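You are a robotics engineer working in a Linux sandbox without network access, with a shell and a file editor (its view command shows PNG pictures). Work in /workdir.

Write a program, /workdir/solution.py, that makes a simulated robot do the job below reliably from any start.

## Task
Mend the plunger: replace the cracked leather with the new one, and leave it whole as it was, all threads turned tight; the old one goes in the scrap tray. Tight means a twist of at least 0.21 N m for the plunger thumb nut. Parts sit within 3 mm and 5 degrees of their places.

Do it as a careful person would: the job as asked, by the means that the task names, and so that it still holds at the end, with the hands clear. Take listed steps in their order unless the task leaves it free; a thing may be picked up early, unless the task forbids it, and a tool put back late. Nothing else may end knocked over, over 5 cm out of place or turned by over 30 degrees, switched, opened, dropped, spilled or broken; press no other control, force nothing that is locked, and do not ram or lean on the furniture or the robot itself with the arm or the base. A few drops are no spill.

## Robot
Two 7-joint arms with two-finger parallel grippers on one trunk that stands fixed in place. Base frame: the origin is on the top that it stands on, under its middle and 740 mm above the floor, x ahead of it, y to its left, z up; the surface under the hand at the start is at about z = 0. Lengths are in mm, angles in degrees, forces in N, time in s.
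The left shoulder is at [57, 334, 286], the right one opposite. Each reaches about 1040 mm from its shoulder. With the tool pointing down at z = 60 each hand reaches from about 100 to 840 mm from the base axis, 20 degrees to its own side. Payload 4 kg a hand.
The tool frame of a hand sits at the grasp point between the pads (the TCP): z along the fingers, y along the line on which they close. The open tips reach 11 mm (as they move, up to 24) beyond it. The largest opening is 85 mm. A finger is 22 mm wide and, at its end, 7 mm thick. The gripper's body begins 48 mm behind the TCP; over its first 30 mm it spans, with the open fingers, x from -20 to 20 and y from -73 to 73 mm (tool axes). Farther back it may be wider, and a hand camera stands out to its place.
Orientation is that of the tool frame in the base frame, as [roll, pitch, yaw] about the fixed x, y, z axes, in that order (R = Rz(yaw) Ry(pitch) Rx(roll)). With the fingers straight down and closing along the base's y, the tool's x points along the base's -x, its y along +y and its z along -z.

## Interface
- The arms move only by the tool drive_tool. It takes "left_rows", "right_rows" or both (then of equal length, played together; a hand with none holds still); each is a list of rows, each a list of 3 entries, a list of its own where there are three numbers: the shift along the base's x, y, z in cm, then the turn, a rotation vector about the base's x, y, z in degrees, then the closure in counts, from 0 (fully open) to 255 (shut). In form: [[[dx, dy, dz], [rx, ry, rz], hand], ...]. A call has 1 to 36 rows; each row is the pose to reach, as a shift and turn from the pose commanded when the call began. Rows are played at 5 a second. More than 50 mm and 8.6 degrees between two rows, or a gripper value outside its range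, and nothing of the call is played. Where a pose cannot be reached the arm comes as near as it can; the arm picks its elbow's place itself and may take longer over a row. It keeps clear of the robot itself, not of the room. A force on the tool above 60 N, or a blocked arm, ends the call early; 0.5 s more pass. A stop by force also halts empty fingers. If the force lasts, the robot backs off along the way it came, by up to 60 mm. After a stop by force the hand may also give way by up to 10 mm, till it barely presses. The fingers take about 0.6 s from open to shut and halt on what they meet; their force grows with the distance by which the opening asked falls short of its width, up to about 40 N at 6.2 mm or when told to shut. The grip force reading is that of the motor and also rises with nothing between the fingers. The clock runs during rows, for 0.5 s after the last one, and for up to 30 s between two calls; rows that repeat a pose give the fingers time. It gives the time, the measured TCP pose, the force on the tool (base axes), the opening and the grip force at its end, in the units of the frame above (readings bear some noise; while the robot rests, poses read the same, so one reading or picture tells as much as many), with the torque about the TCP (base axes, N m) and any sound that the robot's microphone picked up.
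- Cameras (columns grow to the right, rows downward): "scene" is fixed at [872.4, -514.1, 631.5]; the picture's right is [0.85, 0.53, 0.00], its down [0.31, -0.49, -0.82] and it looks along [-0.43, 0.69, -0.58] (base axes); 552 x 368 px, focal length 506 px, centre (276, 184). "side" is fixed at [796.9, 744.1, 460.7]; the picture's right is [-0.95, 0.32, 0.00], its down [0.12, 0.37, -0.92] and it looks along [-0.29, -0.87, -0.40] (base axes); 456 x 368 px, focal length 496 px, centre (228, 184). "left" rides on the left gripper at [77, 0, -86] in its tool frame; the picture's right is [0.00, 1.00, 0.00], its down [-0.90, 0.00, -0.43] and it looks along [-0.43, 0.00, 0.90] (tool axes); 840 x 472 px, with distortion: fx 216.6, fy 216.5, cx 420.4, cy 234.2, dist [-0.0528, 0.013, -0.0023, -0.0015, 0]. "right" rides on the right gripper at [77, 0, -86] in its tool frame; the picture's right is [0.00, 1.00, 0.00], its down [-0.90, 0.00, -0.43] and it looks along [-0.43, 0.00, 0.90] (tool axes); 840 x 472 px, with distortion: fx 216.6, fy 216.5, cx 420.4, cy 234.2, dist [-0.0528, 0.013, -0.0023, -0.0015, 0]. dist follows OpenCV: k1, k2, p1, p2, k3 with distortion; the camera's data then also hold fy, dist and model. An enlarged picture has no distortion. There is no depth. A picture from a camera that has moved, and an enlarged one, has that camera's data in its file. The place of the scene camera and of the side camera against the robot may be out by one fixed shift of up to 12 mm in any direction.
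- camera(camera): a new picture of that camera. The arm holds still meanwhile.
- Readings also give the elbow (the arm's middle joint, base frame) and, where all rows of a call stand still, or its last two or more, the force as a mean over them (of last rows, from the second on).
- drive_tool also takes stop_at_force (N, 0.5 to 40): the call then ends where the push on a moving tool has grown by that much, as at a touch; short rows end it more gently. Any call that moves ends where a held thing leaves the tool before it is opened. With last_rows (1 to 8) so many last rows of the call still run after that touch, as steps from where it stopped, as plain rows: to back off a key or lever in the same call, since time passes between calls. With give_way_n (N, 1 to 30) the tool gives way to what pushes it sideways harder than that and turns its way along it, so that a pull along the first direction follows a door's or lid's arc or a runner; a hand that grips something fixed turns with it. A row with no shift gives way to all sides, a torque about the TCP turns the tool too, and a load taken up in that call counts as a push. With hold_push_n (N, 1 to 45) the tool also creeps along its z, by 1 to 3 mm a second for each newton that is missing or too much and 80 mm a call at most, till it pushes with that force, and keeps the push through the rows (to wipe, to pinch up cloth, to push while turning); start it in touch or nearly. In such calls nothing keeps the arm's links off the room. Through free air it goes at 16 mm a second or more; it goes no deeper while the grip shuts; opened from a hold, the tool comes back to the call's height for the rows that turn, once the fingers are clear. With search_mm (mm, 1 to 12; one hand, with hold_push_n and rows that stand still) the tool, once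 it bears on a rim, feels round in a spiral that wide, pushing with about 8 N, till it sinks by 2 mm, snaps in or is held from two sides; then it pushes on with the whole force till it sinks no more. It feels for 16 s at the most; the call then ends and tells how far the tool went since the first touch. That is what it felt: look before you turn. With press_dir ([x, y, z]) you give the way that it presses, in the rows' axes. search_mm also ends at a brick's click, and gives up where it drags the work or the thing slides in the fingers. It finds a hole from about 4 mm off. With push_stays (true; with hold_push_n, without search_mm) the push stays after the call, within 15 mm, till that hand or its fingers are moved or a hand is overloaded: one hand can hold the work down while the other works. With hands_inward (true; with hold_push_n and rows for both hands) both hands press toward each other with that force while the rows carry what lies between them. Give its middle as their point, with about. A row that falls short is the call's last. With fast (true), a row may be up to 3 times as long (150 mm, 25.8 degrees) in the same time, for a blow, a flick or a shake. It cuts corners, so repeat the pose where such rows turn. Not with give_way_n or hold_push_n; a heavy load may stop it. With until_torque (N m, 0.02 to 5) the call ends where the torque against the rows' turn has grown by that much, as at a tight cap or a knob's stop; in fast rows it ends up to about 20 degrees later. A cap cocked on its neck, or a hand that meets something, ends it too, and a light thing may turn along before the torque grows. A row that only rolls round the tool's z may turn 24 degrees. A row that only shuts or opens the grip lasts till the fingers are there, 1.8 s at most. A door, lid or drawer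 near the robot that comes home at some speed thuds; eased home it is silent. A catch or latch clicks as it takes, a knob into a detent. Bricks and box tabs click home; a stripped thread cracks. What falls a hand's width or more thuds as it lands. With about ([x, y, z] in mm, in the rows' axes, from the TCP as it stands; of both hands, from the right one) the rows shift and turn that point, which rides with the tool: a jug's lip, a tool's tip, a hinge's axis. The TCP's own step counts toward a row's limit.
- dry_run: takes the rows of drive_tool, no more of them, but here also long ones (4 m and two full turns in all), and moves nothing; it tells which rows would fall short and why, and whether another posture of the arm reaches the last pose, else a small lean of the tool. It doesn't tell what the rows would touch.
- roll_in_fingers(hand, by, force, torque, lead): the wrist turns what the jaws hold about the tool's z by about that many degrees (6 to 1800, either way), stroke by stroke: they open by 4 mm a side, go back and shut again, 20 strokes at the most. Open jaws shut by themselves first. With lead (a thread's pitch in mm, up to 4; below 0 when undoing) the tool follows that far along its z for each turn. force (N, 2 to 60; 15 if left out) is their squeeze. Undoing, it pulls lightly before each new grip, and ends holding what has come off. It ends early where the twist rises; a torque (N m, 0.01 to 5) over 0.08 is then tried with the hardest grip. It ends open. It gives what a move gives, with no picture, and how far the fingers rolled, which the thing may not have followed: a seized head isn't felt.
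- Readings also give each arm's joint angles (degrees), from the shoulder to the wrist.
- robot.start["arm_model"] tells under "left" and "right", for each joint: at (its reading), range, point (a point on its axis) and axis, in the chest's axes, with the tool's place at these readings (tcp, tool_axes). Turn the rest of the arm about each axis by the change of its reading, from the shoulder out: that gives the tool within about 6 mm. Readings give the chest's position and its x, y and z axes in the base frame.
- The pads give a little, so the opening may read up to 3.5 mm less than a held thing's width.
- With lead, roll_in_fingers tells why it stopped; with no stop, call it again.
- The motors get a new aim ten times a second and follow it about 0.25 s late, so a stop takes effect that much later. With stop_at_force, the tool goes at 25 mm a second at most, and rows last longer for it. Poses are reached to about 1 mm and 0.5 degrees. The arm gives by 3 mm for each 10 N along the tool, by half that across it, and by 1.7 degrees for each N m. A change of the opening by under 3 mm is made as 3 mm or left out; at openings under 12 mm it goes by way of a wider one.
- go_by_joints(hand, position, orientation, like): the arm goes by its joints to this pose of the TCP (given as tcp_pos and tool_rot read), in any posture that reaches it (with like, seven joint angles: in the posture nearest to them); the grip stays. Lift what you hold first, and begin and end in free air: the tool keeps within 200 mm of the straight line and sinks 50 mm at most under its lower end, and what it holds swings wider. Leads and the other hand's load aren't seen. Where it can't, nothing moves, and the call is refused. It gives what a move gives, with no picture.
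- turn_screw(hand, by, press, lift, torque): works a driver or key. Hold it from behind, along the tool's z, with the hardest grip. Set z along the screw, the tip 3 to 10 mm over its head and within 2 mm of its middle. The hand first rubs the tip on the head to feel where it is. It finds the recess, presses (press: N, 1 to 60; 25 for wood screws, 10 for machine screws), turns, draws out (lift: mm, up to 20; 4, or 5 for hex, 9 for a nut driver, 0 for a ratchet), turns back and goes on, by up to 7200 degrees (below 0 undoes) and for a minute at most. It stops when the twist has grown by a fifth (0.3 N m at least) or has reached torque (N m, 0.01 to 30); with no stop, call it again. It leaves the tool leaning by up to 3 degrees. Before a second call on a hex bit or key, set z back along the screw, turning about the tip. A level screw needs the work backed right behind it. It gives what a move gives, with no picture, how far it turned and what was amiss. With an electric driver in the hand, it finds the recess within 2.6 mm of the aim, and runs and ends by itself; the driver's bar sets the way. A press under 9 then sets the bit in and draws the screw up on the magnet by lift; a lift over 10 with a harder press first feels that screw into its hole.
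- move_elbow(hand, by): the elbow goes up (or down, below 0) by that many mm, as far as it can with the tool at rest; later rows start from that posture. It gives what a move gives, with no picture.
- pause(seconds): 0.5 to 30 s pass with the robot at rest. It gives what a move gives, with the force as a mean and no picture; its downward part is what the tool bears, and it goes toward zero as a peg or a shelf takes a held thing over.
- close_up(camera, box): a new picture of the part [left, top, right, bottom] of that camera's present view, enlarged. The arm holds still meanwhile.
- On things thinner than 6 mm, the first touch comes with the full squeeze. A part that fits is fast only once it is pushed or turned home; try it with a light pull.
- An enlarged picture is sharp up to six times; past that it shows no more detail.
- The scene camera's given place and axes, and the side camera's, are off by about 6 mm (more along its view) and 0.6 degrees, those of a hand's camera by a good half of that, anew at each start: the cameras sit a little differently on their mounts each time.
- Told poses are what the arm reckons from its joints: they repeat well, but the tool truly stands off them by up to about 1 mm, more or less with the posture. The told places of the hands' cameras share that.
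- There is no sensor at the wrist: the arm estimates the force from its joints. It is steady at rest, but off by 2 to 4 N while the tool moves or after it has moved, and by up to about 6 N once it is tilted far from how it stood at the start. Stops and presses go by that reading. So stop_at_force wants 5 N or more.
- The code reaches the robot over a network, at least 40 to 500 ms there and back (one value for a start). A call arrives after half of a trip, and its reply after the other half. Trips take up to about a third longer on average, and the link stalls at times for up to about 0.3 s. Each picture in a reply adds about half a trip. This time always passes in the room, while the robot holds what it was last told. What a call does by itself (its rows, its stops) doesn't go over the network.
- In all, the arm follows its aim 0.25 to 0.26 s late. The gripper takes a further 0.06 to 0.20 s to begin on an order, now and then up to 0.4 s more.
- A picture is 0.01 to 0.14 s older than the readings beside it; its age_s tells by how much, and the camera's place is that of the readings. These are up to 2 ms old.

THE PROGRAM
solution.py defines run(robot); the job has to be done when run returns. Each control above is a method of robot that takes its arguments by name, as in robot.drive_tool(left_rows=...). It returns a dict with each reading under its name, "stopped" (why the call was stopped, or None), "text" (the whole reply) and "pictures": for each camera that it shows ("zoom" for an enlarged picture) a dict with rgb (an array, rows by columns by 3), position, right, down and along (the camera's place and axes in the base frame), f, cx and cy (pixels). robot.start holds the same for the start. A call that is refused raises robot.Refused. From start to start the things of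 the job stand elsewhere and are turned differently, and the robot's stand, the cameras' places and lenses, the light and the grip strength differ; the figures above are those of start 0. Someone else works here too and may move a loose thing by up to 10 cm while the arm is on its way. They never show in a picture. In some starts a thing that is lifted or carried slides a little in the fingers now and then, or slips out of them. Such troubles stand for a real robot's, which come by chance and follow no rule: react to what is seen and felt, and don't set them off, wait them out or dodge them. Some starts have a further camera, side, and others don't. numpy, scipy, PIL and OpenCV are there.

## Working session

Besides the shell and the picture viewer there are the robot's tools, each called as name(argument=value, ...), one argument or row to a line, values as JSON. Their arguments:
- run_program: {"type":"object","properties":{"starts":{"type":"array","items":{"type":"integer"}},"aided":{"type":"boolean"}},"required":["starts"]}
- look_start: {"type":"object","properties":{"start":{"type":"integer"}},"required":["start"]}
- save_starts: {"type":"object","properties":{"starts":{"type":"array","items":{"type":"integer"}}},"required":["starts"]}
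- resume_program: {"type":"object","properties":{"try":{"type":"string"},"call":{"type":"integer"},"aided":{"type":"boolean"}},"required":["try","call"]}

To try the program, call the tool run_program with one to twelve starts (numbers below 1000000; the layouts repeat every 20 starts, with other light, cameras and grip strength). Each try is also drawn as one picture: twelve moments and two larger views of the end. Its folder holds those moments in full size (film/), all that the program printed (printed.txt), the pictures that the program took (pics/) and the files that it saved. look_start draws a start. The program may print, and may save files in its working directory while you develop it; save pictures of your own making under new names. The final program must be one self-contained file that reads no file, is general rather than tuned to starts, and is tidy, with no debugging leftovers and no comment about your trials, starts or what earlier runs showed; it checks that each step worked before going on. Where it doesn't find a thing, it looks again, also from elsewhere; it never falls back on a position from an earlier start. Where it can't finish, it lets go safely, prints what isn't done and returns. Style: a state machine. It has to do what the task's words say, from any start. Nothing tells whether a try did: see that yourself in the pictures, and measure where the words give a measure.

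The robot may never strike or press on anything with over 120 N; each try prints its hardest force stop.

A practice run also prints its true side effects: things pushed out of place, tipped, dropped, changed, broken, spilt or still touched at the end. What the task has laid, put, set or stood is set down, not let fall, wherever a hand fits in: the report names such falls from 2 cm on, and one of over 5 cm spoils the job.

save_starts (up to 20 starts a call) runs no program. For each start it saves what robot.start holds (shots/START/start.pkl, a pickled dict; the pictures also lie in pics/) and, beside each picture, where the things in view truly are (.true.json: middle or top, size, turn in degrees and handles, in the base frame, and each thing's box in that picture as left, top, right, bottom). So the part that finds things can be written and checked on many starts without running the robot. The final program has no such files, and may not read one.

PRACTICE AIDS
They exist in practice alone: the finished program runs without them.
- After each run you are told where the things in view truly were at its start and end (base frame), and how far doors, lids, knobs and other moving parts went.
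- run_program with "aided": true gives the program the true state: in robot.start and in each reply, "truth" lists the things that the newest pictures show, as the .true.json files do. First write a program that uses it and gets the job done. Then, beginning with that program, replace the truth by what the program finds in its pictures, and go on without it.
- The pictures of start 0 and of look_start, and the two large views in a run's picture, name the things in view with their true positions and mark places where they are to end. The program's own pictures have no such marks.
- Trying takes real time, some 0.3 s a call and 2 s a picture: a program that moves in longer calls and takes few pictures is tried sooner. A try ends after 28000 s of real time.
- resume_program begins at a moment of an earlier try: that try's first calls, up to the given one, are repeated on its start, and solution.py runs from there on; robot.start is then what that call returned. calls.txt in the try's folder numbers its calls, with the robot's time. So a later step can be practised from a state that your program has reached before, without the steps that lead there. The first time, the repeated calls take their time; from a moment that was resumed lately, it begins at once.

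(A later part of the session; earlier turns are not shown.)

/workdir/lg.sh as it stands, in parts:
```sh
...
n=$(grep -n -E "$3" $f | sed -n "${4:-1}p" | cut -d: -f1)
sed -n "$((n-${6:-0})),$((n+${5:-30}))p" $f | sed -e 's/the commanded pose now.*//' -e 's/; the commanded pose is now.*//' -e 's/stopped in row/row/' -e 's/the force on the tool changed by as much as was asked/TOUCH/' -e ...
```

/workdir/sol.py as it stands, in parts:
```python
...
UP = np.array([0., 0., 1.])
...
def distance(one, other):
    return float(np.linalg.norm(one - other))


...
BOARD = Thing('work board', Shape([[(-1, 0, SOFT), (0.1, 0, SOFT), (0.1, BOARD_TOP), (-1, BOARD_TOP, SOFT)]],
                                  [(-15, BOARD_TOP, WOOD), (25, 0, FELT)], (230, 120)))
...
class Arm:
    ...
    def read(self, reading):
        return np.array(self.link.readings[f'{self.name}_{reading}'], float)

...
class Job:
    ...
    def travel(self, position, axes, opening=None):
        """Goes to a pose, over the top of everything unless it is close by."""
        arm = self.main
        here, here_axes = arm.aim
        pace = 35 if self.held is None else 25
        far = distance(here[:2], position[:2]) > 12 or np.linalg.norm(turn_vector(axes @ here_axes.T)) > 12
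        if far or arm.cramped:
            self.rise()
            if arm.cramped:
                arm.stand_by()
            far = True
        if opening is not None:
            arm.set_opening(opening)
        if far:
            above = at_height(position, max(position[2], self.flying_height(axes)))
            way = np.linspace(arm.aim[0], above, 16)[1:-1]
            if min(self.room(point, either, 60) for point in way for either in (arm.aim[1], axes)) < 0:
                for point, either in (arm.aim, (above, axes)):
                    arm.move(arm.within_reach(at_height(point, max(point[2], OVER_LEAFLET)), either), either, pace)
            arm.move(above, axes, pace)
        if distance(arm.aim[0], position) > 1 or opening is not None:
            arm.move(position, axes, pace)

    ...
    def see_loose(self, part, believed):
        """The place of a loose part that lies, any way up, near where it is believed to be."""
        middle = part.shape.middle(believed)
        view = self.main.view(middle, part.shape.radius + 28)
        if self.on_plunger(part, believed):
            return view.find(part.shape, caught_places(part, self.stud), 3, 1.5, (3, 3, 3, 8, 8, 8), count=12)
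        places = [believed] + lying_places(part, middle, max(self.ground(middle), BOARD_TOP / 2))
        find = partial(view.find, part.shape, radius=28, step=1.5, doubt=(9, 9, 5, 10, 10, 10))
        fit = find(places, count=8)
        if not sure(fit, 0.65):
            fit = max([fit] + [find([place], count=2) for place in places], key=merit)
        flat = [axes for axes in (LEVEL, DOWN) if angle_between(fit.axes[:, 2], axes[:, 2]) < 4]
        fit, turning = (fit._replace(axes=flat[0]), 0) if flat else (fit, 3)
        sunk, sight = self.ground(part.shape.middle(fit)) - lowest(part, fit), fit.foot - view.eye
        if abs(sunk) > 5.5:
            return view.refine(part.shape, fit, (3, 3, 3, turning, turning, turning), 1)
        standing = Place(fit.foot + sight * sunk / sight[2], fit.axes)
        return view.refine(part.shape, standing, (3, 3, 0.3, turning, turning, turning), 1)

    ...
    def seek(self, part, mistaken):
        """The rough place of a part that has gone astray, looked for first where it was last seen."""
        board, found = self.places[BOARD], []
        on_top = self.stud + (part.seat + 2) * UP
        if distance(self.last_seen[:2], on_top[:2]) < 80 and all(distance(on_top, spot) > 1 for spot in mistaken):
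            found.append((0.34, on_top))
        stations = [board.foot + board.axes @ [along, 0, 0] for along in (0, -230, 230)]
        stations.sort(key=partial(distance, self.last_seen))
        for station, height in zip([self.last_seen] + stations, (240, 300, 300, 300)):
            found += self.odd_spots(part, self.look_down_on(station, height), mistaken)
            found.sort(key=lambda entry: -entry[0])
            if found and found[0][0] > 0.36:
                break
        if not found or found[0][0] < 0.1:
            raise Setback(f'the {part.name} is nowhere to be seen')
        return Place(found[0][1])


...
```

resume_program(
  try="026_start168",
  call=204,
  aided=true,
)

```text
start 168: the program ran to its end; ended at 777 s after 125 calls; force stops 0; side effects: none; picture: runs/030_start168/film.png
truly, at the start (base frame, mm): plunger body middle [468.0, -38.0, 53.0], turned 97.0 degrees; new leather middle [466.0, -192.0, 18.0], turned 67.0 degrees; iron spreader middle [469.0, -44.0, 74.0], turned 97.0 degrees; plunger thumb nut middle [469.0, -44.0, 94.0], turned 97.0 degrees; cracked leather middle [469.0, -44.0, 66.0], turned 97.0 degrees; scrap top [493.0, 154.0, 13.0], turned 88.0 degrees; scrap tray middle [493.0, 154.0, 23.0], turned 88.0 degrees; plunger leaflet middle [190.0, 18.0, 133.0], turned 81.0 degrees; plunger work board middle [516.0, -12.0, 5.0], turned 88.0 degrees
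truly, at the end (base frame, mm): plunger body middle [469.0, -31.0, 53.0], turned 94.0 degrees; new leather middle [470.0, -37.0, 67.0], turned 41.0 degrees; iron spreader middle [470.0, -37.0, 75.0], turned -167.0 degrees; plunger thumb nut middle [470.0, -37.0, 99.0], turned -3.0 degrees; cracked leather middle [493.0, 155.0, 22.0], turned 98.0 degrees; scrap top [493.0, 154.0, 13.0], turned 88.0 degrees; plunger work board middle [516.0, -12.0, 5.0], turned 88.0 degrees; scrap tray middle [493.0, 154.0, 23.0], turned 88.0 degrees; plunger leaflet middle [190.0, 18.0, 133.0], turned 81.0 degrees
Setback in "fetch": the fingers missed the thumb nut
TIME UP
```

```bash
cd /workdir; grep -v " odd " runs/030_start168/log.txt | sed -e 's/the commanded pose now.*//' -e 's/; the commanded pose is now.*//' -e 's/\.0\([],]\)/\1/g' -e 's/, /,/g' | cut -c1-190 | sed -n 1,48p
```

```text
 514.6 STATE recover call 206 ['new leather','spreader'] thumb nut
 516.5     #207 driv r [454,-56.8,137.9] [180,-0,108] F [-1.6,1.8,-0.2] Tz 0.08 o 40.0 g 0.0 j [16,36,-28,93,19,54,56]  
 519.4     #208 driv r [468,-42.8,138.9] [-180,0,35] F [-1,0.6,1.2] Tz 0.2 o 40.0 g 0.0 j [29,35,-8,89,5,54,-4]  
 519.4   stack ['new leather','spreader'] [469,-42.6,58] ['2:0.68/0.95','3:0.56/0.81','3:0.57/0.77','3:0.56/0.75','3:0.55/0.77','3:0.55/0.76'] cam [75.9,-0.5,-90.8]
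 519.4 STATE fetch call 209 ['new leather','spreader'] None
 522.7     #210 driv r [391.7,-100.5,239.7] [180,0,35] F [-0.1,0.5,1.4] Tz 0.16 o 40.0 g 0.1 j [26,17,-10,99,3,63,-3]  
 525.9     #212 driv r [402.5,-105,137.2] [180,-15,30] F [-0.5,0.6,1.1] Tz 0.14 o 44.8 g 0.0 j [28,19,-6,122,8,23,-12]  
 527.1     #213 driv r [402,-104.6,90.6] [180,-15,30] F [-1.3,0.8,1.6] Tz 0.27 o 44.8 g 0.0 j [31,25,-3,126,10,13,-14]  
 527.1   v214 loose thumb nut [413.2,-92.3,23.1] tilt 180 e0.59 c1.00 err [0.2,0.7,0.1] 180
 531.4     #215 driv r [402.5,-104.9,137.8] [180,-15,30] F [-1.1,0.6,1.2] Tz 0.08 o 44.8 g 0.1 j [28,19,-6,122,8,23,-12]  
 532.8     #216 driv r [387.5,-101.6,137.8] [180,-25,20] F [-0.6,-0.2,0.9] Tz 0.18 o 44.8 g 0.0 j [58,16,20,134,21,7,-41]  
 534.2     #217 driv r [388.3,-101.9,85.5] [180,-25,20] F [0,0.1,1.2] Tz 0.22 o 44.8 g 0.1 j [60,26,24,137,21,-6,-42]  
 534.2   v218 loose thumb nut [413.1,-92.2,29.4] tilt 180 e0.62 c1.00 err [0.1,0.8,6.4] 180
 538.4     #219 driv r [387.7,-100.9,91.8] [180,-25,20] F [-1.2,0.5,0.1] Tz 0.1 o 44.8 g 0.0 j [61,25,24,137,21,-4,-42]  
 538.4   v220 loose thumb nut [413.4,-92.1,29.5] tilt 180 e0.63 c1.00 err [0.4,0.9,6.5] 180
 542.5     #221 driv r [398.5,-98,69.3] [-180,-25,20] F [-0.4,-0.3,2.2] Tz 0.14 o 44.8 g 0.0 j [57,30,23,136,21,-9,-42]  
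 543.5     #222 driv r [398.4,-97.9,69.1] [-180,-25,20] F [-0.7,0.6,1.6] Tz 0.2 o 44.8 g 0.0 j [58,30,23,136,21,-9,-42]  
 544.5     #223 driv r [398.4,-97.9,69.1] [-180,-25,20] F [-0.7,0.7,1.6] Tz 0.19 o 44.8 g 0.1 j [58,30,23,136,21,-9,-42]  
 547.0     #224 driv r [410.1,-93.2,42.4] [-180,-25,20] F [-1.4,-0.4,1.3] Tz 0.18 o 44.8 g 0.1 j [56,36,22,135,20,-13,-41]  
 548.6     #225 driv r [409.4,-97.4,45.6] [180,-25,20] F [-1.4,-6.2,7.6] Tz 0.13 o 18.8 g 42.1 j [57,35,23,135,20,-12,-42]  
 548.6   SETBACK fetch the fingers missed the thumb nut {'new leather': ([470,-37,67],0),'iron spreader': ([470,-36,75],0),'plunger thumb nut': ([414,-97,16],180),'cracked leather': ([493,15
 548.6 STATE recover call 225 ['new leather','spreader'] None
 550.6     #226 driv r [409.4,-97.5,45.8] [180,-25,19] F [-0.2,0.1,1] Tz 0.22 o 40.5 g 0.0 j [57,35,23,135,20,-12,-41]  
 552.4     #227 driv r [410.2,-93,136] [180,-25,20] F [-1.4,0.5,0.5] Tz 0.12 o 40.5 g 0.0 j [52,18,15,130,21,8,-39]  
 554.5     #228 driv r [468.1,-40.8,137.7] [-180,-0,35] F [-1.8,0.3,1.1] Tz 0.19 o 40.5 g 0.0 j [28,36,-11,89,7,54,-6]  
 554.5   stack ['new leather','spreader'] [469.7,-35.5,58] ['2:0.66/0.93','1:0.60/0.50','0:0.25/0.46'] cam [75.9,-0.5,-90.8]
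 554.5 STATE fetch call 229 ['new leather','spreader'] None
 556.8     #230 driv r [389.7,-104.4,136.5] [-180,-25,30] F [-0.6,0,1.8] Tz 0.25 o 45.5 g 0.1 j [38,15,2,134,17,4,-22]  
 558.0     #231 driv r [390.1,-105,91.5] [180,-25,30] F [-0.2,0.5,3] Tz 0.14 o 45.5 g 0.1 j [45,23,11,138,16,-6,-22]  
 558.0   v232 loose thumb nut [413.7,-95.8,29] tilt 180 e0.60 c1.00 err [-0.3,1.2,6] 180
 560.1     #233 driv r [391.5,-108.3,90.6] [180,-25,30] F [-0.6,0.8,1.7] Tz 0.22 o 45.5 g 0.0 j [44,24,11,138,17,-7,-22]  
 560.1   v234 loose thumb nut [413.8,-95.9,29.1] tilt 180 e0.60 c1.00 err [-0.2,1.1,6.1] 180
 564.4     #235 driv r [399.8,-103.4,69] [-180,-25,30] F [-0.2,0.1,1.8] Tz 0.16 o 45.5 g 0.1 j [43,28,10,137,17,-11,-22]  
 566.8     #236 driv r [411,-97.5,41.9] [-180,-25,30] F [-1.8,0.3,1.7] Tz 0.14 o 45.5 g 0.1 j [43,34,11,136,16,-15,-21]  
 568.5     #237 driv r [410.9,-97.5,42] [-180,-25,30] F [-1.8,0.4,1.8] Tz 0.12 o 30.5 g 42.0 j [43,34,11,136,16,-15,-21]  
 568.5   v238 hold thumb nut standing [-1.7,-0.3,13.3] lean 147.4 moved [0.5,-0.3,0.3] e0.60 err [3.2,-0.2,-5.4] 180
 570.0     #239 driv r [411.1,-97.7,56.7] [-180,-25,30] F [-1.2,0.6,0.4] Tz 0.1 o 30.5 g 41.5 j [42,31,10,135,17,-12,-22]  
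 570.0   v240 hold thumb nut lifted [-3.1,-0.4,15.7] lean 147.4 moved [-1.4,-0.1,2.3] e0.58 err [2.1,-0.8,-2.6] 180
 570.0 STATE park call 240 ['new leather','spreader'] thumb nut
 572.2     #241 driv r [410.8,-98.4,142.5] [-180,-25,30] F [-0.7,-0.3,0.1] Tz 0.25 o 30.5 g 41.9 j [32,16,-2,130,17,8,-21]  
 574.6     #242 driv r [439.6,-171.8,144.1] [180,30,30] F [0.3,2.7,1.3] Tz 0.2 o 30.5 g 41.8 j [19,45,-9,77,7,87,0]  
 576.1     #243 driv r [439.3,-171.2,76.4] [180,30,30] F [-0.5,2.3,0.8] Tz 0.26 o 30.5 g 41.7 j [20,51,-8,79,8,79,-1]  
 576.1   v244 hold thumb nut lifted [-1.7,-0.3,13.3] lean 147.4 moved [0,0,0] e0.57 err [2.4,-0.6,-5.3] 125
 578.4     #245 driv r [437.5,-172.8,47.7] [-180,30,30] F [0.6,1.8,0.2] Tz 0.16 o 30.5 g 42.1 j [19,54,-8,80,8,76,-1]  
 580.1     #246 driv r [437.8,-172.6,43] [-180,30,30] F [-0.7,2.4,1.5] Tz 0.36 o 30.5 g 41.7 j [19,54,-8,80,8,75,-1] stopped in row 6 (right hand): the force on the tool changed by as much a
 581.8     #247 driv r [437.8,-172.6,42.9] [-180,30,30] F [-0.3,2.5,1.2] Tz 0.37 o 45.5 g 0.0 j [19,54,-8,80,8,75,-1]  
 583.2     #248 driv r [437.5,-172.6,77.9] [-180,30,30] F [0,2.1,0.9] Tz 0.25 o 45.5 g 0.1 j [19,51,-8,80,8,79,0]  
 583.2 STATE fetch call 248 ['new leather','spreader'] None
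```

```bash
cd /workdir; python3 - <<'E'
s=open('sol.py').read()
def rep(a,b):
    global s
    assert s.count(a)==1,(s.count(a),a)
    s=s.replace(a,b)
rep('''        if abs(sunk) > 5.5:
''','''        if abs(sunk) > (8 if flat else 5.5):
''')
rep('''        board, found = self.places[BOARD], []
        on_top = self.stud + (part.seat + 2) * UP
        if distance(self.last_seen[:2], on_top[:2]) < 80 and all(distance(on_top, spot) > 1 for spot in mistaken):
            found.append((0.34, on_top))
''','''        board, on_top = self.places[BOARD], self.stud + (part.seat + 2) * UP
        found = [(0.34, on_top)] if all(distance(on_top, spot) > 1 for spot in mistaken) else []
''')
rep('''        """The rough place of a part that has gone astray, looked for first where it was last seen."""
''','''        """The rough place of a part that has gone astray, looked for first where it was last seen. If nothing on the
        table is clearly like it, the plunger is the next place to look."""
''')
rep('''        way = np.linspace''','''        way = np.linspace''') if False else None
open('sol.py','w').write(s)
E
awk 'length>120{print FILENAME": "FNR": "length}' sol.py; python3 -m pyflakes sol.py 2>&1 | head; python3 - <<'E'
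import ast,re
s=open('/workdir/sol.py').read(); t=ast.parse(s)
names=set()
for n in ast.walk(t):
    if isinstance(n,(ast.FunctionDef,ast.ClassDef)): names.add(n.name)
    if isinstance(n,ast.Name) and isinstance(n.ctx,ast.Store): names.add(n.id)
    if isinstance(n,ast.Attribute) and isinstance(n.ctx,ast.Store): names.add(n.attr)
print('used once:',[n for n in names if len(re.findall(r'\b'+n+r'\b',s))<2])
print(re.findall(r'open\(|pickle|truth|import \w+',s))
E
cp sol.py solution.py; cp sol.py tmp/sol_031.py; diff tmp/sol_023.py sol.py | grep -c '^>'
```

```text
python3.13: No module named pyflakes
used once: []
['import Counter', 'import copy', 'import partial', 'import cv2', 'import numpy', 'import Rotation']
121
```

run_program(
  starts=[200,201,203,205,206,208,210,213,214,216,218,219],
  aided=false,
)

```text
start 200: the program ran to its end; ended at 715 s after 232 calls; force stops 0; side effects: none; picture: runs/031_start200/film.png
truly, at the start (base frame, mm): plunger body middle [547.0, 37.0, 53.0], turned 47.0 degrees; new leather middle [517.0, -135.0, 18.0], turned -40.0 degrees; iron spreader middle [543.0, 32.0, 74.0], turned 47.0 degrees; plunger thumb nut middle [543.0, 32.0, 94.0], turned 47.0 degrees; cracked leather middle [543.0, 32.0, 66.0], turned 47.0 degrees; scrap top [485.0, 225.0, 13.0], turned 92.0 degrees; plunger leaflet middle [234.0, -28.0, 133.0], turned 93.0 degrees; scrap tray middle [485.0, 225.0, 23.0], turned 92.0 degrees; plunger work board middle [522.0, 61.0, 5.0], turned 92.0 degrees
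truly, at the end (base frame, mm): plunger body middle [548.0, 37.0, 53.0], turned 47.0 degrees; new leather middle [544.0, 32.0, 66.0], turned -28.0 degrees; iron spreader middle [544.0, 32.0, 74.0], turned -9.0 degrees; plunger thumb nut middle [543.0, 32.0, 94.0], turned 70.0 degrees; cracked leather middle [485.0, 225.0, 22.0], turned 36.0 degrees; scrap top [485.0, 225.0, 13.0], turned 92.0 degrees; scrap tray middle [485.0, 225.0, 23.0], turned 92.0 degrees
The plunger is mended: new leather in, nut tight, cracked leather in the scrap tray.

start 201: the program ran to its end; ended at 756 s after 222 calls; force stops 0; side effects: none; picture: runs/031_start201/film.png
truly, at the start (base frame, mm): plunger body middle [555.0, 44.0, 53.0], turned 75.0 degrees; new leather middle [469.0, -180.0, 14.0], turned -157.0 degrees; iron spreader middle [553.0, 38.0, 74.0], turned 75.0 degrees; plunger thumb nut middle [553.0, 38.0, 94.0], turned 75.0 degrees; cracked leather middle [553.0, 38.0, 66.0], turned 75.0 degrees; scrap top [498.0, 233.0, 13.0], turned 89.0 degrees; scrap tray middle [498.0, 233.0, 23.0], turned 89.0 degrees; plunger leaflet middle [208.0, 58.0, 133.0], turned 94.0 degrees; plunger work board middle [526.0, 68.0, 5.0], turned 89.0 degrees
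truly, at the end (base frame, mm): plunger body middle [555.0, 44.0, 53.0], turned 75.0 degrees; new leather middle [553.0, 38.0, 66.0], turned -113.0 degrees; iron spreader middle [553.0, 37.0, 74.0], turned 22.0 degrees; plunger thumb nut middle [553.0, 38.0, 94.0], turned 159.0 degrees; cracked leather middle [499.0, 234.0, 22.0], turned 65.0 degrees; scrap top [498.0, 234.0, 13.0], turned 89.0 degrees; scrap tray middle [498.0, 234.0, 23.0], turned 89.0 degrees
The plunger is mended: new leather in, nut tight, cracked leather in the scrap tray.

start 203: the program ran to its end; ended at 728 s after 238 calls; force stops 0; side effects: none; picture: runs/031_start203/film.png
truly, at the start (base frame, mm): plunger body middle [563.0, -36.0, 53.0], turned 90.0 degrees; new leather middle [519.0, -153.0, 18.0], turned -115.0 degrees; iron spreader middle [563.0, -42.0, 74.0], turned 90.0 degrees; plunger thumb nut middle [563.0, -42.0, 94.0], turned 90.0 degrees; cracked leather middle [563.0, -42.0, 66.0], turned 90.0 degrees; scrap top [491.0, 167.0, 13.0], turned 88.0 degrees; scrap tray middle [491.0, 167.0, 23.0], turned 88.0 degrees; plunger work board middle [517.0, 1.0, 5.0], turned 88.0 degrees; plunger leaflet middle [265.0, 1.0, 133.0], turned 91.0 degrees
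truly, at the end (base frame, mm): plunger body middle [563.0, -35.0, 53.0], turned 90.0 degrees; new leather middle [563.0, -42.0, 66.0], turned -117.0 degrees; iron spreader middle [563.0, -42.0, 74.0], turned 77.0 degrees; plunger thumb nut middle [562.0, -42.0, 94.0], turned -178.0 degrees; cracked leather middle [492.0, 168.0, 22.0], turned 100.0 degrees; scrap top [491.0, 167.0, 13.0], turned 88.0 degrees; scrap tray middle [491.0, 167.0, 23.0], turned 88.0 degrees
Setback in "park": stopped in row 5 (right hand): the held thing left the tool; the commanded pose is now the measured one
Setback in "fit": stopped in row 4 (right hand): the held thing left the tool; the commanded pose is now the measured one
The plunger is mended: new leather in, nut tight, cracked leather in the scrap tray.

start 205: the program ran to its end; ended at 774 s after 241 calls; force stops 0; side effects: none; picture: runs/031_start205/film.png
truly, at the start (base frame, mm): plunger body middle [508.0, -14.0, 53.0], turned 124.0 degrees; new leather middle [534.0, -212.0, 18.0], turned -18.0 degrees; iron spreader middle [511.0, -19.0, 74.0], turned 124.0 degrees; plunger thumb nut middle [511.0, -19.0, 94.0], turned 124.0 degrees; cracked leather middle [511.0, -19.0, 66.0], turned 124.0 degrees; scrap top [487.0, 160.0, 13.0], turned 90.0 degrees; scrap tray middle [487.0, 160.0, 23.0], turned 90.0 degrees; plunger leaflet middle [236.0, 10.0, 133.0], turned 103.0 degrees; plunger work board middle [518.0, -4.0, 5.0], turned 90.0 degrees
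truly, at the end (base frame, mm): plunger body middle [507.0, -14.0, 53.0], turned 123.0 degrees; new leather middle [511.0, -19.0, 66.0], turned -10.0 degrees; iron spreader middle [512.0, -19.0, 74.0], turned -140.0 degrees; plunger thumb nut middle [511.0, -19.0, 94.0], turned 104.0 degrees; cracked leather middle [488.0, 161.0, 22.0], turned 136.0 degrees; scrap top [487.0, 161.0, 13.0], turned 90.0 degrees; scrap tray middle [487.0, 161.0, 23.0], turned 90.0 degrees
Setback in "pull_spreader": stopped in row 17 (right hand): the held thing left the tool; the commanded pose is now the measured one
The plunger is mended: new leather in, nut tight, cracked leather in the scrap tray.

start 206: the program ran to its end; ended at 718 s after 211 calls; force stops 0; side effects: none; picture: runs/031_start206/film.png
truly, at the start (base frame, mm): plunger body middle [504.0, 1.0, 53.0], turned 114.0 degrees; new leather middle [504.0, -219.0, 15.0], turned -55.0 degrees; iron spreader middle [507.0, -5.0, 74.0], turned 114.0 degrees; plunger thumb nut middle [507.0, -5.0, 94.0], turned 114.0 degrees; cracked leather middle [507.0, -5.0, 66.0], turned 114.0 degrees; scrap top [469.0, 184.0, 13.0], turned 91.0 degrees; scrap tray middle [469.0, 184.0, 23.0], turned 91.0 degrees; plunger leaflet middle [203.0, 23.0, 133.0], turned 94.0 degrees; plunger work board middle [501.0, 20.0, 5.0], turned 91.0 degrees
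truly, at the end (base frame, mm): plunger body middle [504.0, 1.0, 53.0], turned 114.0 degrees; new leather middle [507.0, -4.0, 66.0], turned -107.0 degrees; iron spreader middle [507.0, -4.0, 74.0], turned 175.0 degrees; plunger thumb nut middle [507.0, -5.0, 94.0], turned -167.0 degrees; cracked leather middle [468.0, 185.0, 22.0], turned 115.0 degrees; scrap top [469.0, 184.0, 13.0], turned 91.0 degrees; scrap tray middle [469.0, 184.0, 23.0], turned 91.0 degrees
The plunger is mended: new leather in, nut tight, cracked leather in the scrap tray.

start 208: the program ran to its end; ended at 725 s after 226 calls; force stops 0; side effects: none; picture: runs/031_start208/film.png
truly, at the start (base frame, mm): plunger body middle [468.0, -38.0, 53.0], turned 97.0 degrees; new leather middle [466.0, -192.0, 18.0], turned 67.0 degrees; iron spreader middle [469.0, -44.0, 74.0], turned 97.0 degrees; plunger thumb nut middle [469.0, -44.0, 94.0], turned 97.0 degrees; cracked leather middle [469.0, -44.0, 66.0], turned 97.0 degrees; scrap top [493.0, 154.0, 13.0], turned 88.0 degrees; scrap tray middle [493.0, 154.0, 23.0], turned 88.0 degrees; plunger work board middle [516.0, -12.0, 5.0], turned 88.0 degrees; plunger leaflet middle [190.0, 18.0, 133.0], turned 81.0 degrees
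truly, at the end (base frame, mm): plunger body middle [469.0, -38.0, 53.0], turned 97.0 degrees; new leather middle [470.0, -44.0, 66.0], turned 75.0 degrees; iron spreader middle [470.0, -45.0, 74.0], turned 176.0 degrees; plunger thumb nut middle [469.0, -44.0, 94.0], turned 179.0 degrees; cracked leather middle [493.0, 154.0, 22.0], turned 97.0 degrees; scrap top [493.0, 154.0, 13.0], turned 88.0 degrees; scrap tray middle [493.0, 154.0, 23.0], turned 88.0 degrees
The plunger is mended: new leather in, nut tight, cracked leather in the scrap tray.

start 210: the program ran to its end; ended at 694 s after 208 calls; force stops 0; side effects: none; picture: runs/031_start210/film.png
truly, at the start (base frame, mm): plunger body middle [448.0, 9.0, 53.0], turned 42.0 degrees; new leather middle [380.0, -143.0, 18.0], turned -171.0 degrees; iron spreader middle [443.0, 5.0, 74.0], turned 42.0 degrees; plunger thumb nut middle [443.0, 5.0, 94.0], turned 42.0 degrees; cracked leather middle [443.0, 5.0, 66.0], turned 42.0 degrees; scrap top [535.0, 154.0, 13.0], turned 53.0 degrees; scrap tray middle [535.0, 154.0, 23.0], turned 53.0 degrees; plunger work board middle [459.0, 5.0, 5.0], turned 53.0 degrees; plunger leaflet middle [224.0, 172.0, 133.0], turned 40.0 degrees
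truly, at the end (base frame, mm): plunger body middle [448.0, 9.0, 53.0], turned 42.0 degrees; new leather middle [444.0, 4.0, 66.0], turned -162.0 degrees; iron spreader middle [444.0, 5.0, 74.0], turned -78.0 degrees; plunger thumb nut middle [443.0, 5.0, 94.0], turned 103.0 degrees; cracked leather middle [534.0, 154.0, 22.0], turned 92.0 degrees; scrap top [535.0, 154.0, 13.0], turned 53.0 degrees; plunger leaflet middle [224.0, 172.0, 133.0], turned 40.0 degrees; scrap tray middle [535.0, 154.0, 23.0], turned 53.0 degrees
The plunger is mended: new leather in, nut tight, cracked leather in the scrap tray.

start 213: the program ran to its end; ended at 714 s after 216 calls; force stops 0; side effects: none; picture: runs/031_start213/film.png
truly, at the start (base frame, mm): plunger body middle [585.0, 100.0, 53.0], turned 88.0 degrees; new leather middle [472.0, -134.0, 18.0], turned -105.0 degrees; iron spreader middle [585.0, 93.0, 74.0], turned 88.0 degrees; plunger thumb nut middle [585.0, 93.0, 94.0], turned 88.0 degrees; cracked leather middle [585.0, 93.0, 66.0], turned 88.0 degrees; scrap top [455.0, 82.0, 13.0], turned -114.0 degrees; plunger leaflet middle [241.0, 19.0, 133.0], turned 93.0 degrees; scrap tray middle [455.0, 82.0, 23.0], turned -114.0 degrees; plunger work board middle [528.0, 75.0, 5.0], turned 88.0 degrees
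truly, at the end (base frame, mm): plunger body middle [585.0, 99.0, 53.0], turned 87.0 degrees; new leather middle [585.0, 92.0, 66.0], turned -86.0 degrees; iron spreader middle [585.0, 93.0, 74.0], turned 8.0 degrees; plunger thumb nut middle [584.0, 93.0, 94.0], turned 111.0 degrees; cracked leather middle [454.0, 82.0, 22.0], turned 35.0 degrees; scrap top [455.0, 82.0, 13.0], turned -114.0 degrees
The plunger is mended: new leather in, nut tight, cracked leather in the scrap tray.

start 214: the program ran to its end; ended at 759 s after 247 calls; force stops 0; side effects: none; picture: runs/031_start214/film.png
truly, at the start (base frame, mm): plunger body middle [622.0, -166.0, 53.0], turned 26.0 degrees; new leather middle [457.0, -87.0, 18.0], turned -127.0 degrees; iron spreader middle [616.0, -169.0, 74.0], turned 26.0 degrees; plunger thumb nut middle [616.0, -169.0, 94.0], turned 26.0 degrees; cracked leather middle [616.0, -169.0, 66.0], turned 26.0 degrees; scrap top [805.0, -138.0, 13.0], turned -1.0 degrees; plunger leaflet middle [693.0, 149.0, 133.0], turned 15.0 degrees; plunger work board middle [640.0, -166.0, 5.0], turned -1.0 degrees
truly, at the end (base frame, mm): plunger body middle [622.0, -165.0, 53.0], turned 26.0 degrees; new leather middle [617.0, -168.0, 66.0], turned -155.0 degrees; iron spreader middle [617.0, -168.0, 74.0], turned 111.0 degrees; plunger thumb nut middle [616.0, -168.0, 94.0], turned 109.0 degrees; cracked leather middle [804.0, -138.0, 22.0], turned 51.0 degrees; scrap top [805.0, -138.0, 13.0], turned -1.0 degrees
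Setback in "fit": stopped in row 4 (right hand): the held thing left the tool; the commanded pose is now the measured one
The plunger is mended: new leather in, nut tight, cracked leather in the scrap tray.

start 216: the program ran to its end; ended at 719 s after 227 calls; force stops 0; side effects: none; picture: runs/031_start216/film.png
truly, at the start (base frame, mm): plunger body middle [694.0, -160.0, 53.0], turned -11.0 degrees; new leather middle [521.0, -194.0, 18.0], turned -152.0 degrees; iron spreader middle [688.0, -159.0, 74.0], turned -11.0 degrees; plunger thumb nut middle [688.0, -159.0, 94.0], turned -11.0 degrees; cracked leather middle [688.0, -159.0, 66.0], turned -11.0 degrees; scrap top [832.0, -115.0, 13.0], turned 5.0 degrees; plunger leaflet middle [721.0, 151.0, 133.0], turned 0.0 degrees; plunger work board middle [670.0, -161.0, 5.0], turned 5.0 degrees
truly, at the end (base frame, mm): plunger body middle [694.0, -160.0, 53.0], turned -11.0 degrees; new leather middle [689.0, -159.0, 66.0], turned -152.0 degrees; iron spreader middle [688.0, -158.0, 74.0], turned 77.0 degrees; plunger thumb nut middle [688.0, -159.0, 94.0], turned 72.0 degrees; cracked leather middle [831.0, -115.0, 22.0], turned 19.0 degrees; scrap top [832.0, -115.0, 13.0], turned 5.0 degrees
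The plunger is mended: new leather in, nut tight, cracked leather in the scrap tray.

start 218: the program ran to its end; ended at 842 s after 244 calls; force stops 0; side effects: none; picture: runs/031_start218/film.png
truly, at the start (base frame, mm): plunger body middle [605.0, 116.0, 53.0], turned 83.0 degrees; new leather middle [496.0, -154.0, 14.0], turned 18.0 degrees; iron spreader middle [604.0, 109.0, 74.0], turned 83.0 degrees; plunger thumb nut middle [604.0, 109.0, 94.0], turned 83.0 degrees; cracked leather middle [604.0, 109.0, 66.0], turned 83.0 degrees; scrap top [485.0, 67.0, 13.0], turned 83.0 degrees; plunger leaflet middle [246.0, -30.0, 133.0], turned 93.0 degrees; scrap tray middle [485.0, 67.0, 23.0], turned 83.0 degrees; plunger work board middle [548.0, 88.0, 5.0], turned 83.0 degrees
truly, at the end (base frame, mm): plunger body middle [605.0, 116.0, 53.0], turned 83.0 degrees; new leather middle [605.0, 109.0, 66.0], turned 76.0 degrees; iron spreader middle [605.0, 109.0, 74.0], turned -15.0 degrees; plunger thumb nut middle [605.0, 110.0, 94.0], turned 123.0 degrees; cracked leather middle [485.0, 67.0, 22.0], turned 53.0 degrees; scrap top [485.0, 67.0, 13.0], turned 83.0 degrees
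The plunger is mended: new leather in, nut tight, cracked leather in the scrap tray.

start 219: the program ran to its end; ended at 717 s after 208 calls; force stops 0; side effects: none; picture: runs/031_start219/film.png
truly, at the start (base frame, mm): plunger body middle [465.0, -37.0, 53.0], turned 101.0 degrees; new leather middle [428.0, -258.0, 18.0], turned 50.0 degrees; iron spreader middle [466.0, -44.0, 74.0], turned 101.0 degrees; plunger thumb nut middle [466.0, -44.0, 94.0], turned 101.0 degrees; cracked leather middle [466.0, -44.0, 66.0], turned 101.0 degrees; scrap top [430.0, 98.0, 13.0], turned 92.0 degrees; scrap tray middle [430.0, 98.0, 23.0], turned 92.0 degrees; plunger leaflet middle [161.0, -54.0, 133.0], turned 89.0 degrees; plunger work board middle [465.0, -66.0, 5.0], turned 92.0 degrees
truly, at the end (base frame, mm): plunger body middle [465.0, -37.0, 53.0], turned 101.0 degrees; new leather middle [467.0, -43.0, 66.0], turned 70.0 degrees; iron spreader middle [466.0, -44.0, 74.0], turned -161.0 degrees; plunger thumb nut middle [466.0, -44.0, 94.0], turned 82.0 degrees; cracked leather middle [430.0, 98.0, 22.0], turned 112.0 degrees; scrap top [430.0, 98.0, 13.0], turned 92.0 degrees
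The plunger is mended: new leather in, nut tight, cracked leather in the scrap tray.
```

```bash
cd /workdir && cmp solution.py sol.py && cmp solution.py tmp/sol_031.py && echo same && wc -l solution.py && ls runs | tail -20 && ls runs/031_start203
```

```text
same
1544 solution.py
026_start168
026_start169
026_start170
026_start171
027_start163
028_start164
029_start162
030_start168
031_start200
031_start201
031_start203
031_start205
031_start206
031_start208
031_start210
031_start213
031_start214
031_start216
031_start218
031_start219
calls.txt
film
film.png
pics
printed.txt
solution.py
```

View /workdir/runs/031_start203/film.png

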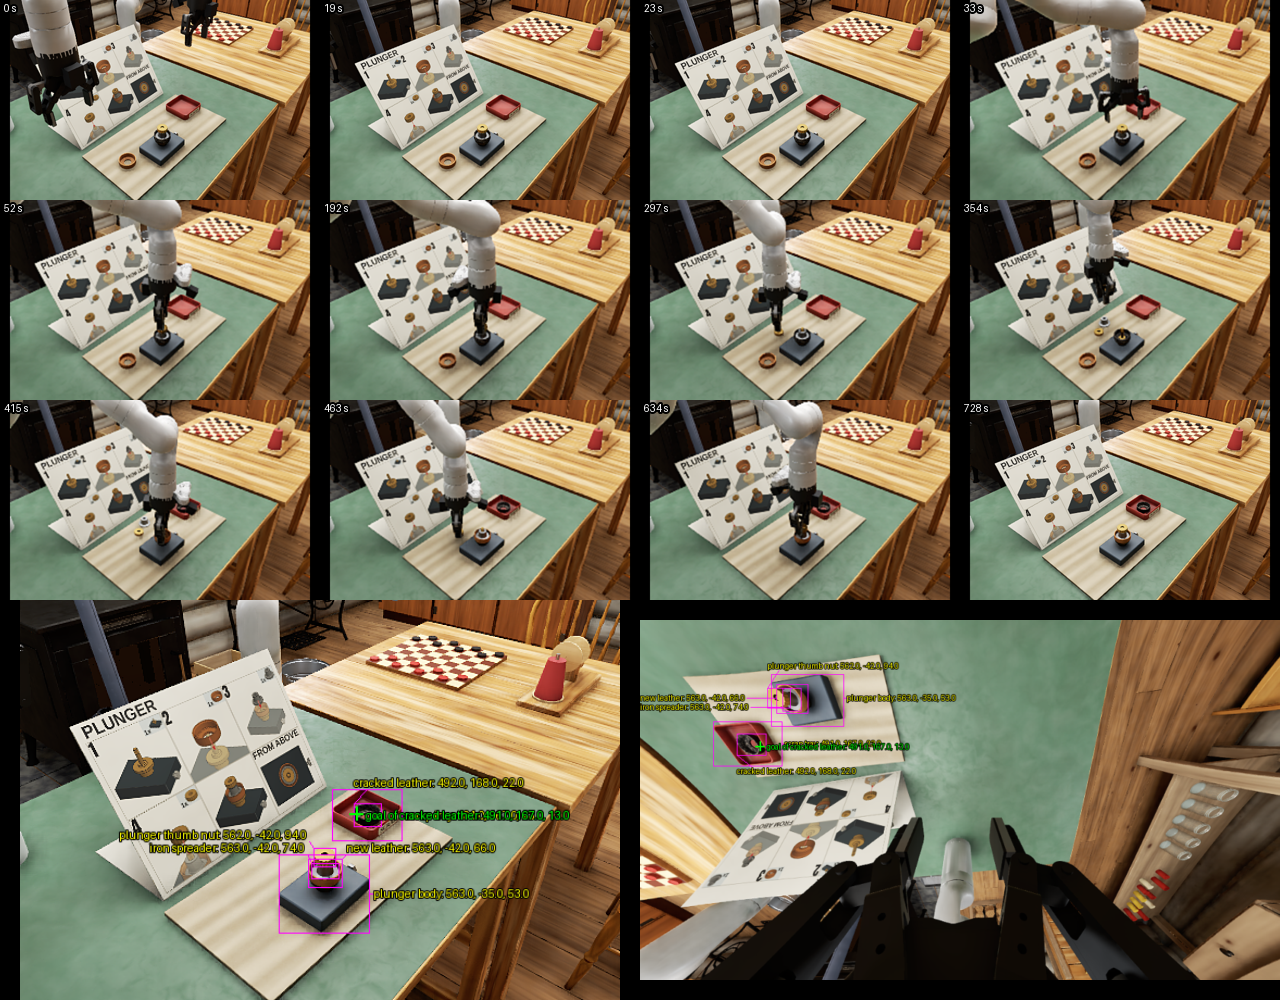

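run_program(
  starts=[202,204,207,209,211,212,215,217],
  aided=false,
)

```text
start 202: the program ran to its end; ended at 773 s after 249 calls; force stops 0; side effects: none; picture: runs/032_start202/film.png
truly, at the start (base frame, mm): plunger body middle [449.0, -17.0, 53.0], turned 78.0 degrees; new leather middle [512.0, -166.0, 18.0], turned 29.0 degrees; iron spreader middle [447.0, -23.0, 74.0], turned 78.0 degrees; plunger thumb nut middle [447.0, -23.0, 94.0], turned 78.0 degrees; cracked leather middle [447.0, -23.0, 66.0], turned 78.0 degrees; scrap top [438.0, 176.0, 13.0], turned 92.0 degrees; scrap tray middle [438.0, 176.0, 23.0], turned 92.0 degrees; plunger work board middle [474.0, 12.0, 5.0], turned 92.0 degrees; plunger leaflet middle [205.0, 34.0, 133.0], turned 93.0 degrees
truly, at the end (base frame, mm): plunger body middle [448.0, -17.0, 53.0], turned 78.0 degrees; new leather middle [447.0, -23.0, 66.0], turned 49.0 degrees; iron spreader middle [447.0, -23.0, 74.0], turned -163.0 degrees; plunger thumb nut middle [447.0, -24.0, 94.0], turned -133.0 degrees; cracked leather middle [438.0, 176.0, 22.0], turned 89.0 degrees; scrap top [438.0, 176.0, 13.0], turned 92.0 degrees; scrap tray middle [438.0, 176.0, 23.0], turned 92.0 degrees
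Setback in "park": stopped in row 5 (right hand): the held thing left the tool; the commanded pose is now the measured one
Setback in "fit": stopped in row 5 (right hand): the held thing left the tool; the commanded pose is now the measured one
The plunger is mended: new leather in, nut tight, cracked leather in the scrap tray.

start 204: the program ran to its end; ended at 706 s after 212 calls; force stops 0; side effects: none; picture: runs/032_start204/film.png
truly, at the start (base frame, mm): plunger body middle [429.0, 49.0, 53.0], turned 128.0 degrees; new leather middle [468.0, -190.0, 18.0], turned 75.0 degrees; iron spreader middle [433.0, 44.0, 74.0], turned 128.0 degrees; plunger thumb nut middle [433.0, 44.0, 94.0], turned 128.0 degrees; cracked leather middle [433.0, 44.0, 66.0], turned 128.0 degrees; scrap top [397.0, 190.0, 13.0], turned 93.0 degrees; scrap tray middle [397.0, 190.0, 23.0], turned 93.0 degrees; plunger work board middle [437.0, 27.0, 5.0], turned 93.0 degrees; plunger leaflet middle [186.0, -6.0, 133.0], turned 92.0 degrees
truly, at the end (base frame, mm): plunger body middle [429.0, 49.0, 53.0], turned 128.0 degrees; new leather middle [434.0, 44.0, 66.0], turned 135.0 degrees; iron spreader middle [433.0, 45.0, 74.0], turned -120.0 degrees; plunger thumb nut middle [433.0, 44.0, 94.0], turned -149.0 degrees; cracked leather middle [397.0, 189.0, 22.0], turned 128.0 degrees; scrap top [397.0, 190.0, 13.0], turned 93.0 degrees; scrap tray middle [397.0, 190.0, 23.0], turned 93.0 degrees
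The plunger is mended: new leather in, nut tight, cracked leather in the scrap tray.

start 207: the program ran to its end; ended at 730 s after 222 calls; force stops 0; side effects: none; picture: runs/032_start207/film.png
truly, at the start (base frame, mm): plunger body middle [507.0, 46.0, 53.0], turned 99.0 degrees; new leather middle [469.0, -127.0, 18.0], turned -76.0 degrees; iron spreader middle [508.0, 39.0, 74.0], turned 99.0 degrees; plunger thumb nut middle [508.0, 39.0, 94.0], turned 99.0 degrees; cracked leather middle [508.0, 39.0, 66.0], turned 99.0 degrees; scrap top [482.0, 222.0, 13.0], turned 91.0 degrees; scrap tray middle [482.0, 222.0, 23.0], turned 91.0 degrees; plunger leaflet middle [211.0, 29.0, 133.0], turned 104.0 degrees; plunger work board middle [514.0, 57.0, 5.0], turned 91.0 degrees
truly, at the end (base frame, mm): plunger body middle [507.0, 46.0, 53.0], turned 98.0 degrees; new leather middle [508.0, 39.0, 66.0], turned -67.0 degrees; iron spreader middle [508.0, 39.0, 74.0], turned 90.0 degrees; plunger thumb nut middle [507.0, 39.0, 94.0], turned 75.0 degrees; cracked leather middle [482.0, 222.0, 22.0], turned 90.0 degrees; scrap top [482.0, 222.0, 13.0], turned 91.0 degrees; scrap tray middle [482.0, 222.0, 23.0], turned 91.0 degrees
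The plunger is mended: new leather in, nut tight, cracked leather in the scrap tray.

start 209: the program ran to its end; ended at 746 s after 222 calls; force stops 0; side effects: none; picture: runs/032_start209/film.png
truly, at the start (base frame, mm): plunger body middle [533.0, 38.0, 53.0], turned 113.0 degrees; new leather middle [557.0, -164.0, 16.0], turned -23.0 degrees; iron spreader middle [536.0, 32.0, 74.0], turned 113.0 degrees; plunger thumb nut middle [536.0, 32.0, 94.0], turned 113.0 degrees; cracked leather middle [536.0, 32.0, 66.0], turned 113.0 degrees; scrap top [471.0, 227.0, 13.0], turned 100.0 degrees; scrap tray middle [471.0, 227.0, 23.0], turned 100.0 degrees; plunger leaflet middle [212.0, 13.0, 133.0], turned 96.0 degrees; plunger work board middle [529.0, 69.0, 5.0], turned 100.0 degrees
truly, at the end (base frame, mm): plunger body middle [533.0, 38.0, 53.0], turned 113.0 degrees; new leather middle [536.0, 33.0, 66.0], turned -86.0 degrees; iron spreader middle [536.0, 33.0, 74.0], turned 122.0 degrees; plunger thumb nut middle [536.0, 32.0, 94.0], turned 137.0 degrees; cracked leather middle [471.0, 227.0, 22.0], turned 124.0 degrees; scrap top [471.0, 227.0, 13.0], turned 100.0 degrees; scrap tray middle [471.0, 227.0, 23.0], turned 100.0 degrees
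The plunger is mended: new leather in, nut tight, cracked leather in the scrap tray.

start 211: the program ran to its end; ended at 786 s after 221 calls; force stops 0; side effects: none; picture: runs/032_start211/film.png
truly, at the start (base frame, mm): plunger body middle [554.0, 73.0, 53.0], turned 119.0 degrees; new leather middle [477.0, -145.0, 18.0], turned 167.0 degrees; iron spreader middle [557.0, 67.0, 74.0], turned 119.0 degrees; plunger thumb nut middle [557.0, 67.0, 94.0], turned 119.0 degrees; cracked leather middle [557.0, 67.0, 66.0], turned 119.0 degrees; scrap top [487.0, 216.0, 13.0], turned 94.0 degrees; plunger leaflet middle [270.0, -42.0, 133.0], turned 93.0 degrees; scrap tray middle [487.0, 216.0, 23.0], turned 94.0 degrees; plunger work board middle [528.0, 54.0, 5.0], turned 94.0 degrees
truly, at the end (base frame, mm): plunger body middle [554.0, 73.0, 53.0], turned 118.0 degrees; new leather middle [556.0, 67.0, 66.0], turned -174.0 degrees; iron spreader middle [556.0, 67.0, 74.0], turned 107.0 degrees; plunger thumb nut middle [557.0, 67.0, 94.0], turned 138.0 degrees; cracked leather middle [489.0, 216.0, 22.0], turned 106.0 degrees; scrap top [487.0, 216.0, 13.0], turned 94.0 degrees; scrap tray middle [487.0, 216.0, 23.0], turned 94.0 degrees
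The plunger is mended: new leather in, nut tight, cracked leather in the scrap tray.

start 212: the program ran to its end; ended at 721 s after 217 calls; force stops 0; side effects: none; picture: runs/032_start212/film.png
truly, at the start (base frame, mm): plunger body middle [559.0, -99.0, 53.0], turned 87.0 degrees; new leather middle [386.0, -193.0, 18.0], turned 85.0 degrees; iron spreader middle [559.0, -105.0, 74.0], turned 87.0 degrees; plunger thumb nut middle [559.0, -105.0, 94.0], turned 87.0 degrees; cracked leather middle [559.0, -105.0, 66.0], turned 87.0 degrees; scrap top [411.0, -8.0, 13.0], turned -12.0 degrees; scrap tray middle [411.0, -8.0, 23.0], turned -12.0 degrees; plunger work board middle [522.0, 5.0, 5.0], turned 81.0 degrees; plunger leaflet middle [196.0, 22.0, 133.0], turned 88.0 degrees
truly, at the end (base frame, mm): plunger body middle [559.0, -99.0, 53.0], turned 87.0 degrees; new leather middle [559.0, -105.0, 66.0], turned 80.0 degrees; iron spreader middle [559.0, -105.0, 74.0], turned 86.0 degrees; plunger thumb nut middle [559.0, -105.0, 94.0], turned -169.0 degrees; cracked leather middle [411.0, -8.0, 22.0], turned 98.0 degrees; scrap top [411.0, -8.0, 13.0], turned -12.0 degrees
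The plunger is mended: new leather in, nut tight, cracked leather in the scrap tray.

start 215: the program ran to its end; ended at 716 s after 228 calls; force stops 0; side effects: none; picture: runs/032_start215/film.png
truly, at the start (base frame, mm): plunger body middle [509.0, 8.0, 53.0], turned 96.0 degrees; new leather middle [423.0, -163.0, 18.0], turned 139.0 degrees; iron spreader middle [509.0, 1.0, 74.0], turned 96.0 degrees; plunger thumb nut middle [509.0, 1.0, 94.0], turned 96.0 degrees; cracked leather middle [509.0, 1.0, 66.0], turned 96.0 degrees; scrap top [427.0, 200.0, 13.0], turned 98.0 degrees; scrap tray middle [427.0, 200.0, 23.0], turned 98.0 degrees; plunger leaflet middle [196.0, -18.0, 133.0], turned 91.0 degrees; plunger work board middle [481.0, 42.0, 5.0], turned 98.0 degrees
truly, at the end (base frame, mm): plunger body middle [509.0, 8.0, 53.0], turned 96.0 degrees; new leather middle [509.0, 1.0, 66.0], turned 136.0 degrees; iron spreader middle [509.0, 2.0, 74.0], turned -174.0 degrees; plunger thumb nut middle [509.0, 1.0, 94.0], turned 40.0 degrees; cracked leather middle [426.0, 200.0, 22.0], turned 106.0 degrees; scrap top [427.0, 200.0, 13.0], turned 98.0 degrees; scrap tray middle [427.0, 200.0, 23.0], turned 98.0 degrees
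The plunger is mended: new leather in, nut tight, cracked leather in the scrap tray.

start 217: the program ran to its end; ended at 717 s after 216 calls; force stops 0; side effects: none; picture: runs/032_start217/film.png
truly, at the start (base frame, mm): plunger body middle [578.0, -43.0, 53.0], turned 92.0 degrees; new leather middle [500.0, -192.0, 18.0], turned -61.0 degrees; iron spreader middle [579.0, -50.0, 74.0], turned 92.0 degrees; plunger thumb nut middle [579.0, -50.0, 94.0], turned 92.0 degrees; cracked leather middle [579.0, -50.0, 66.0], turned 92.0 degrees; scrap top [563.0, 88.0, 13.0], turned -88.0 degrees; scrap tray middle [563.0, 88.0, 23.0], turned -88.0 degrees; plunger leaflet middle [217.0, 7.0, 133.0], turned 108.0 degrees; plunger work board middle [517.0, 27.0, 5.0], turned 91.0 degrees
truly, at the end (base frame, mm): plunger body middle [578.0, -43.0, 53.0], turned 92.0 degrees; new leather middle [579.0, -50.0, 66.0], turned -52.0 degrees; iron spreader middle [579.0, -49.0, 74.0], turned -174.0 degrees; plunger thumb nut middle [579.0, -50.0, 94.0], turned 60.0 degrees; cracked leather middle [563.0, 89.0, 22.0], turned 112.0 degrees; scrap top [563.0, 88.0, 13.0], turned -88.0 degrees
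The plunger is mended: new leather in, nut tight, cracked leather in the scrap tray.
```

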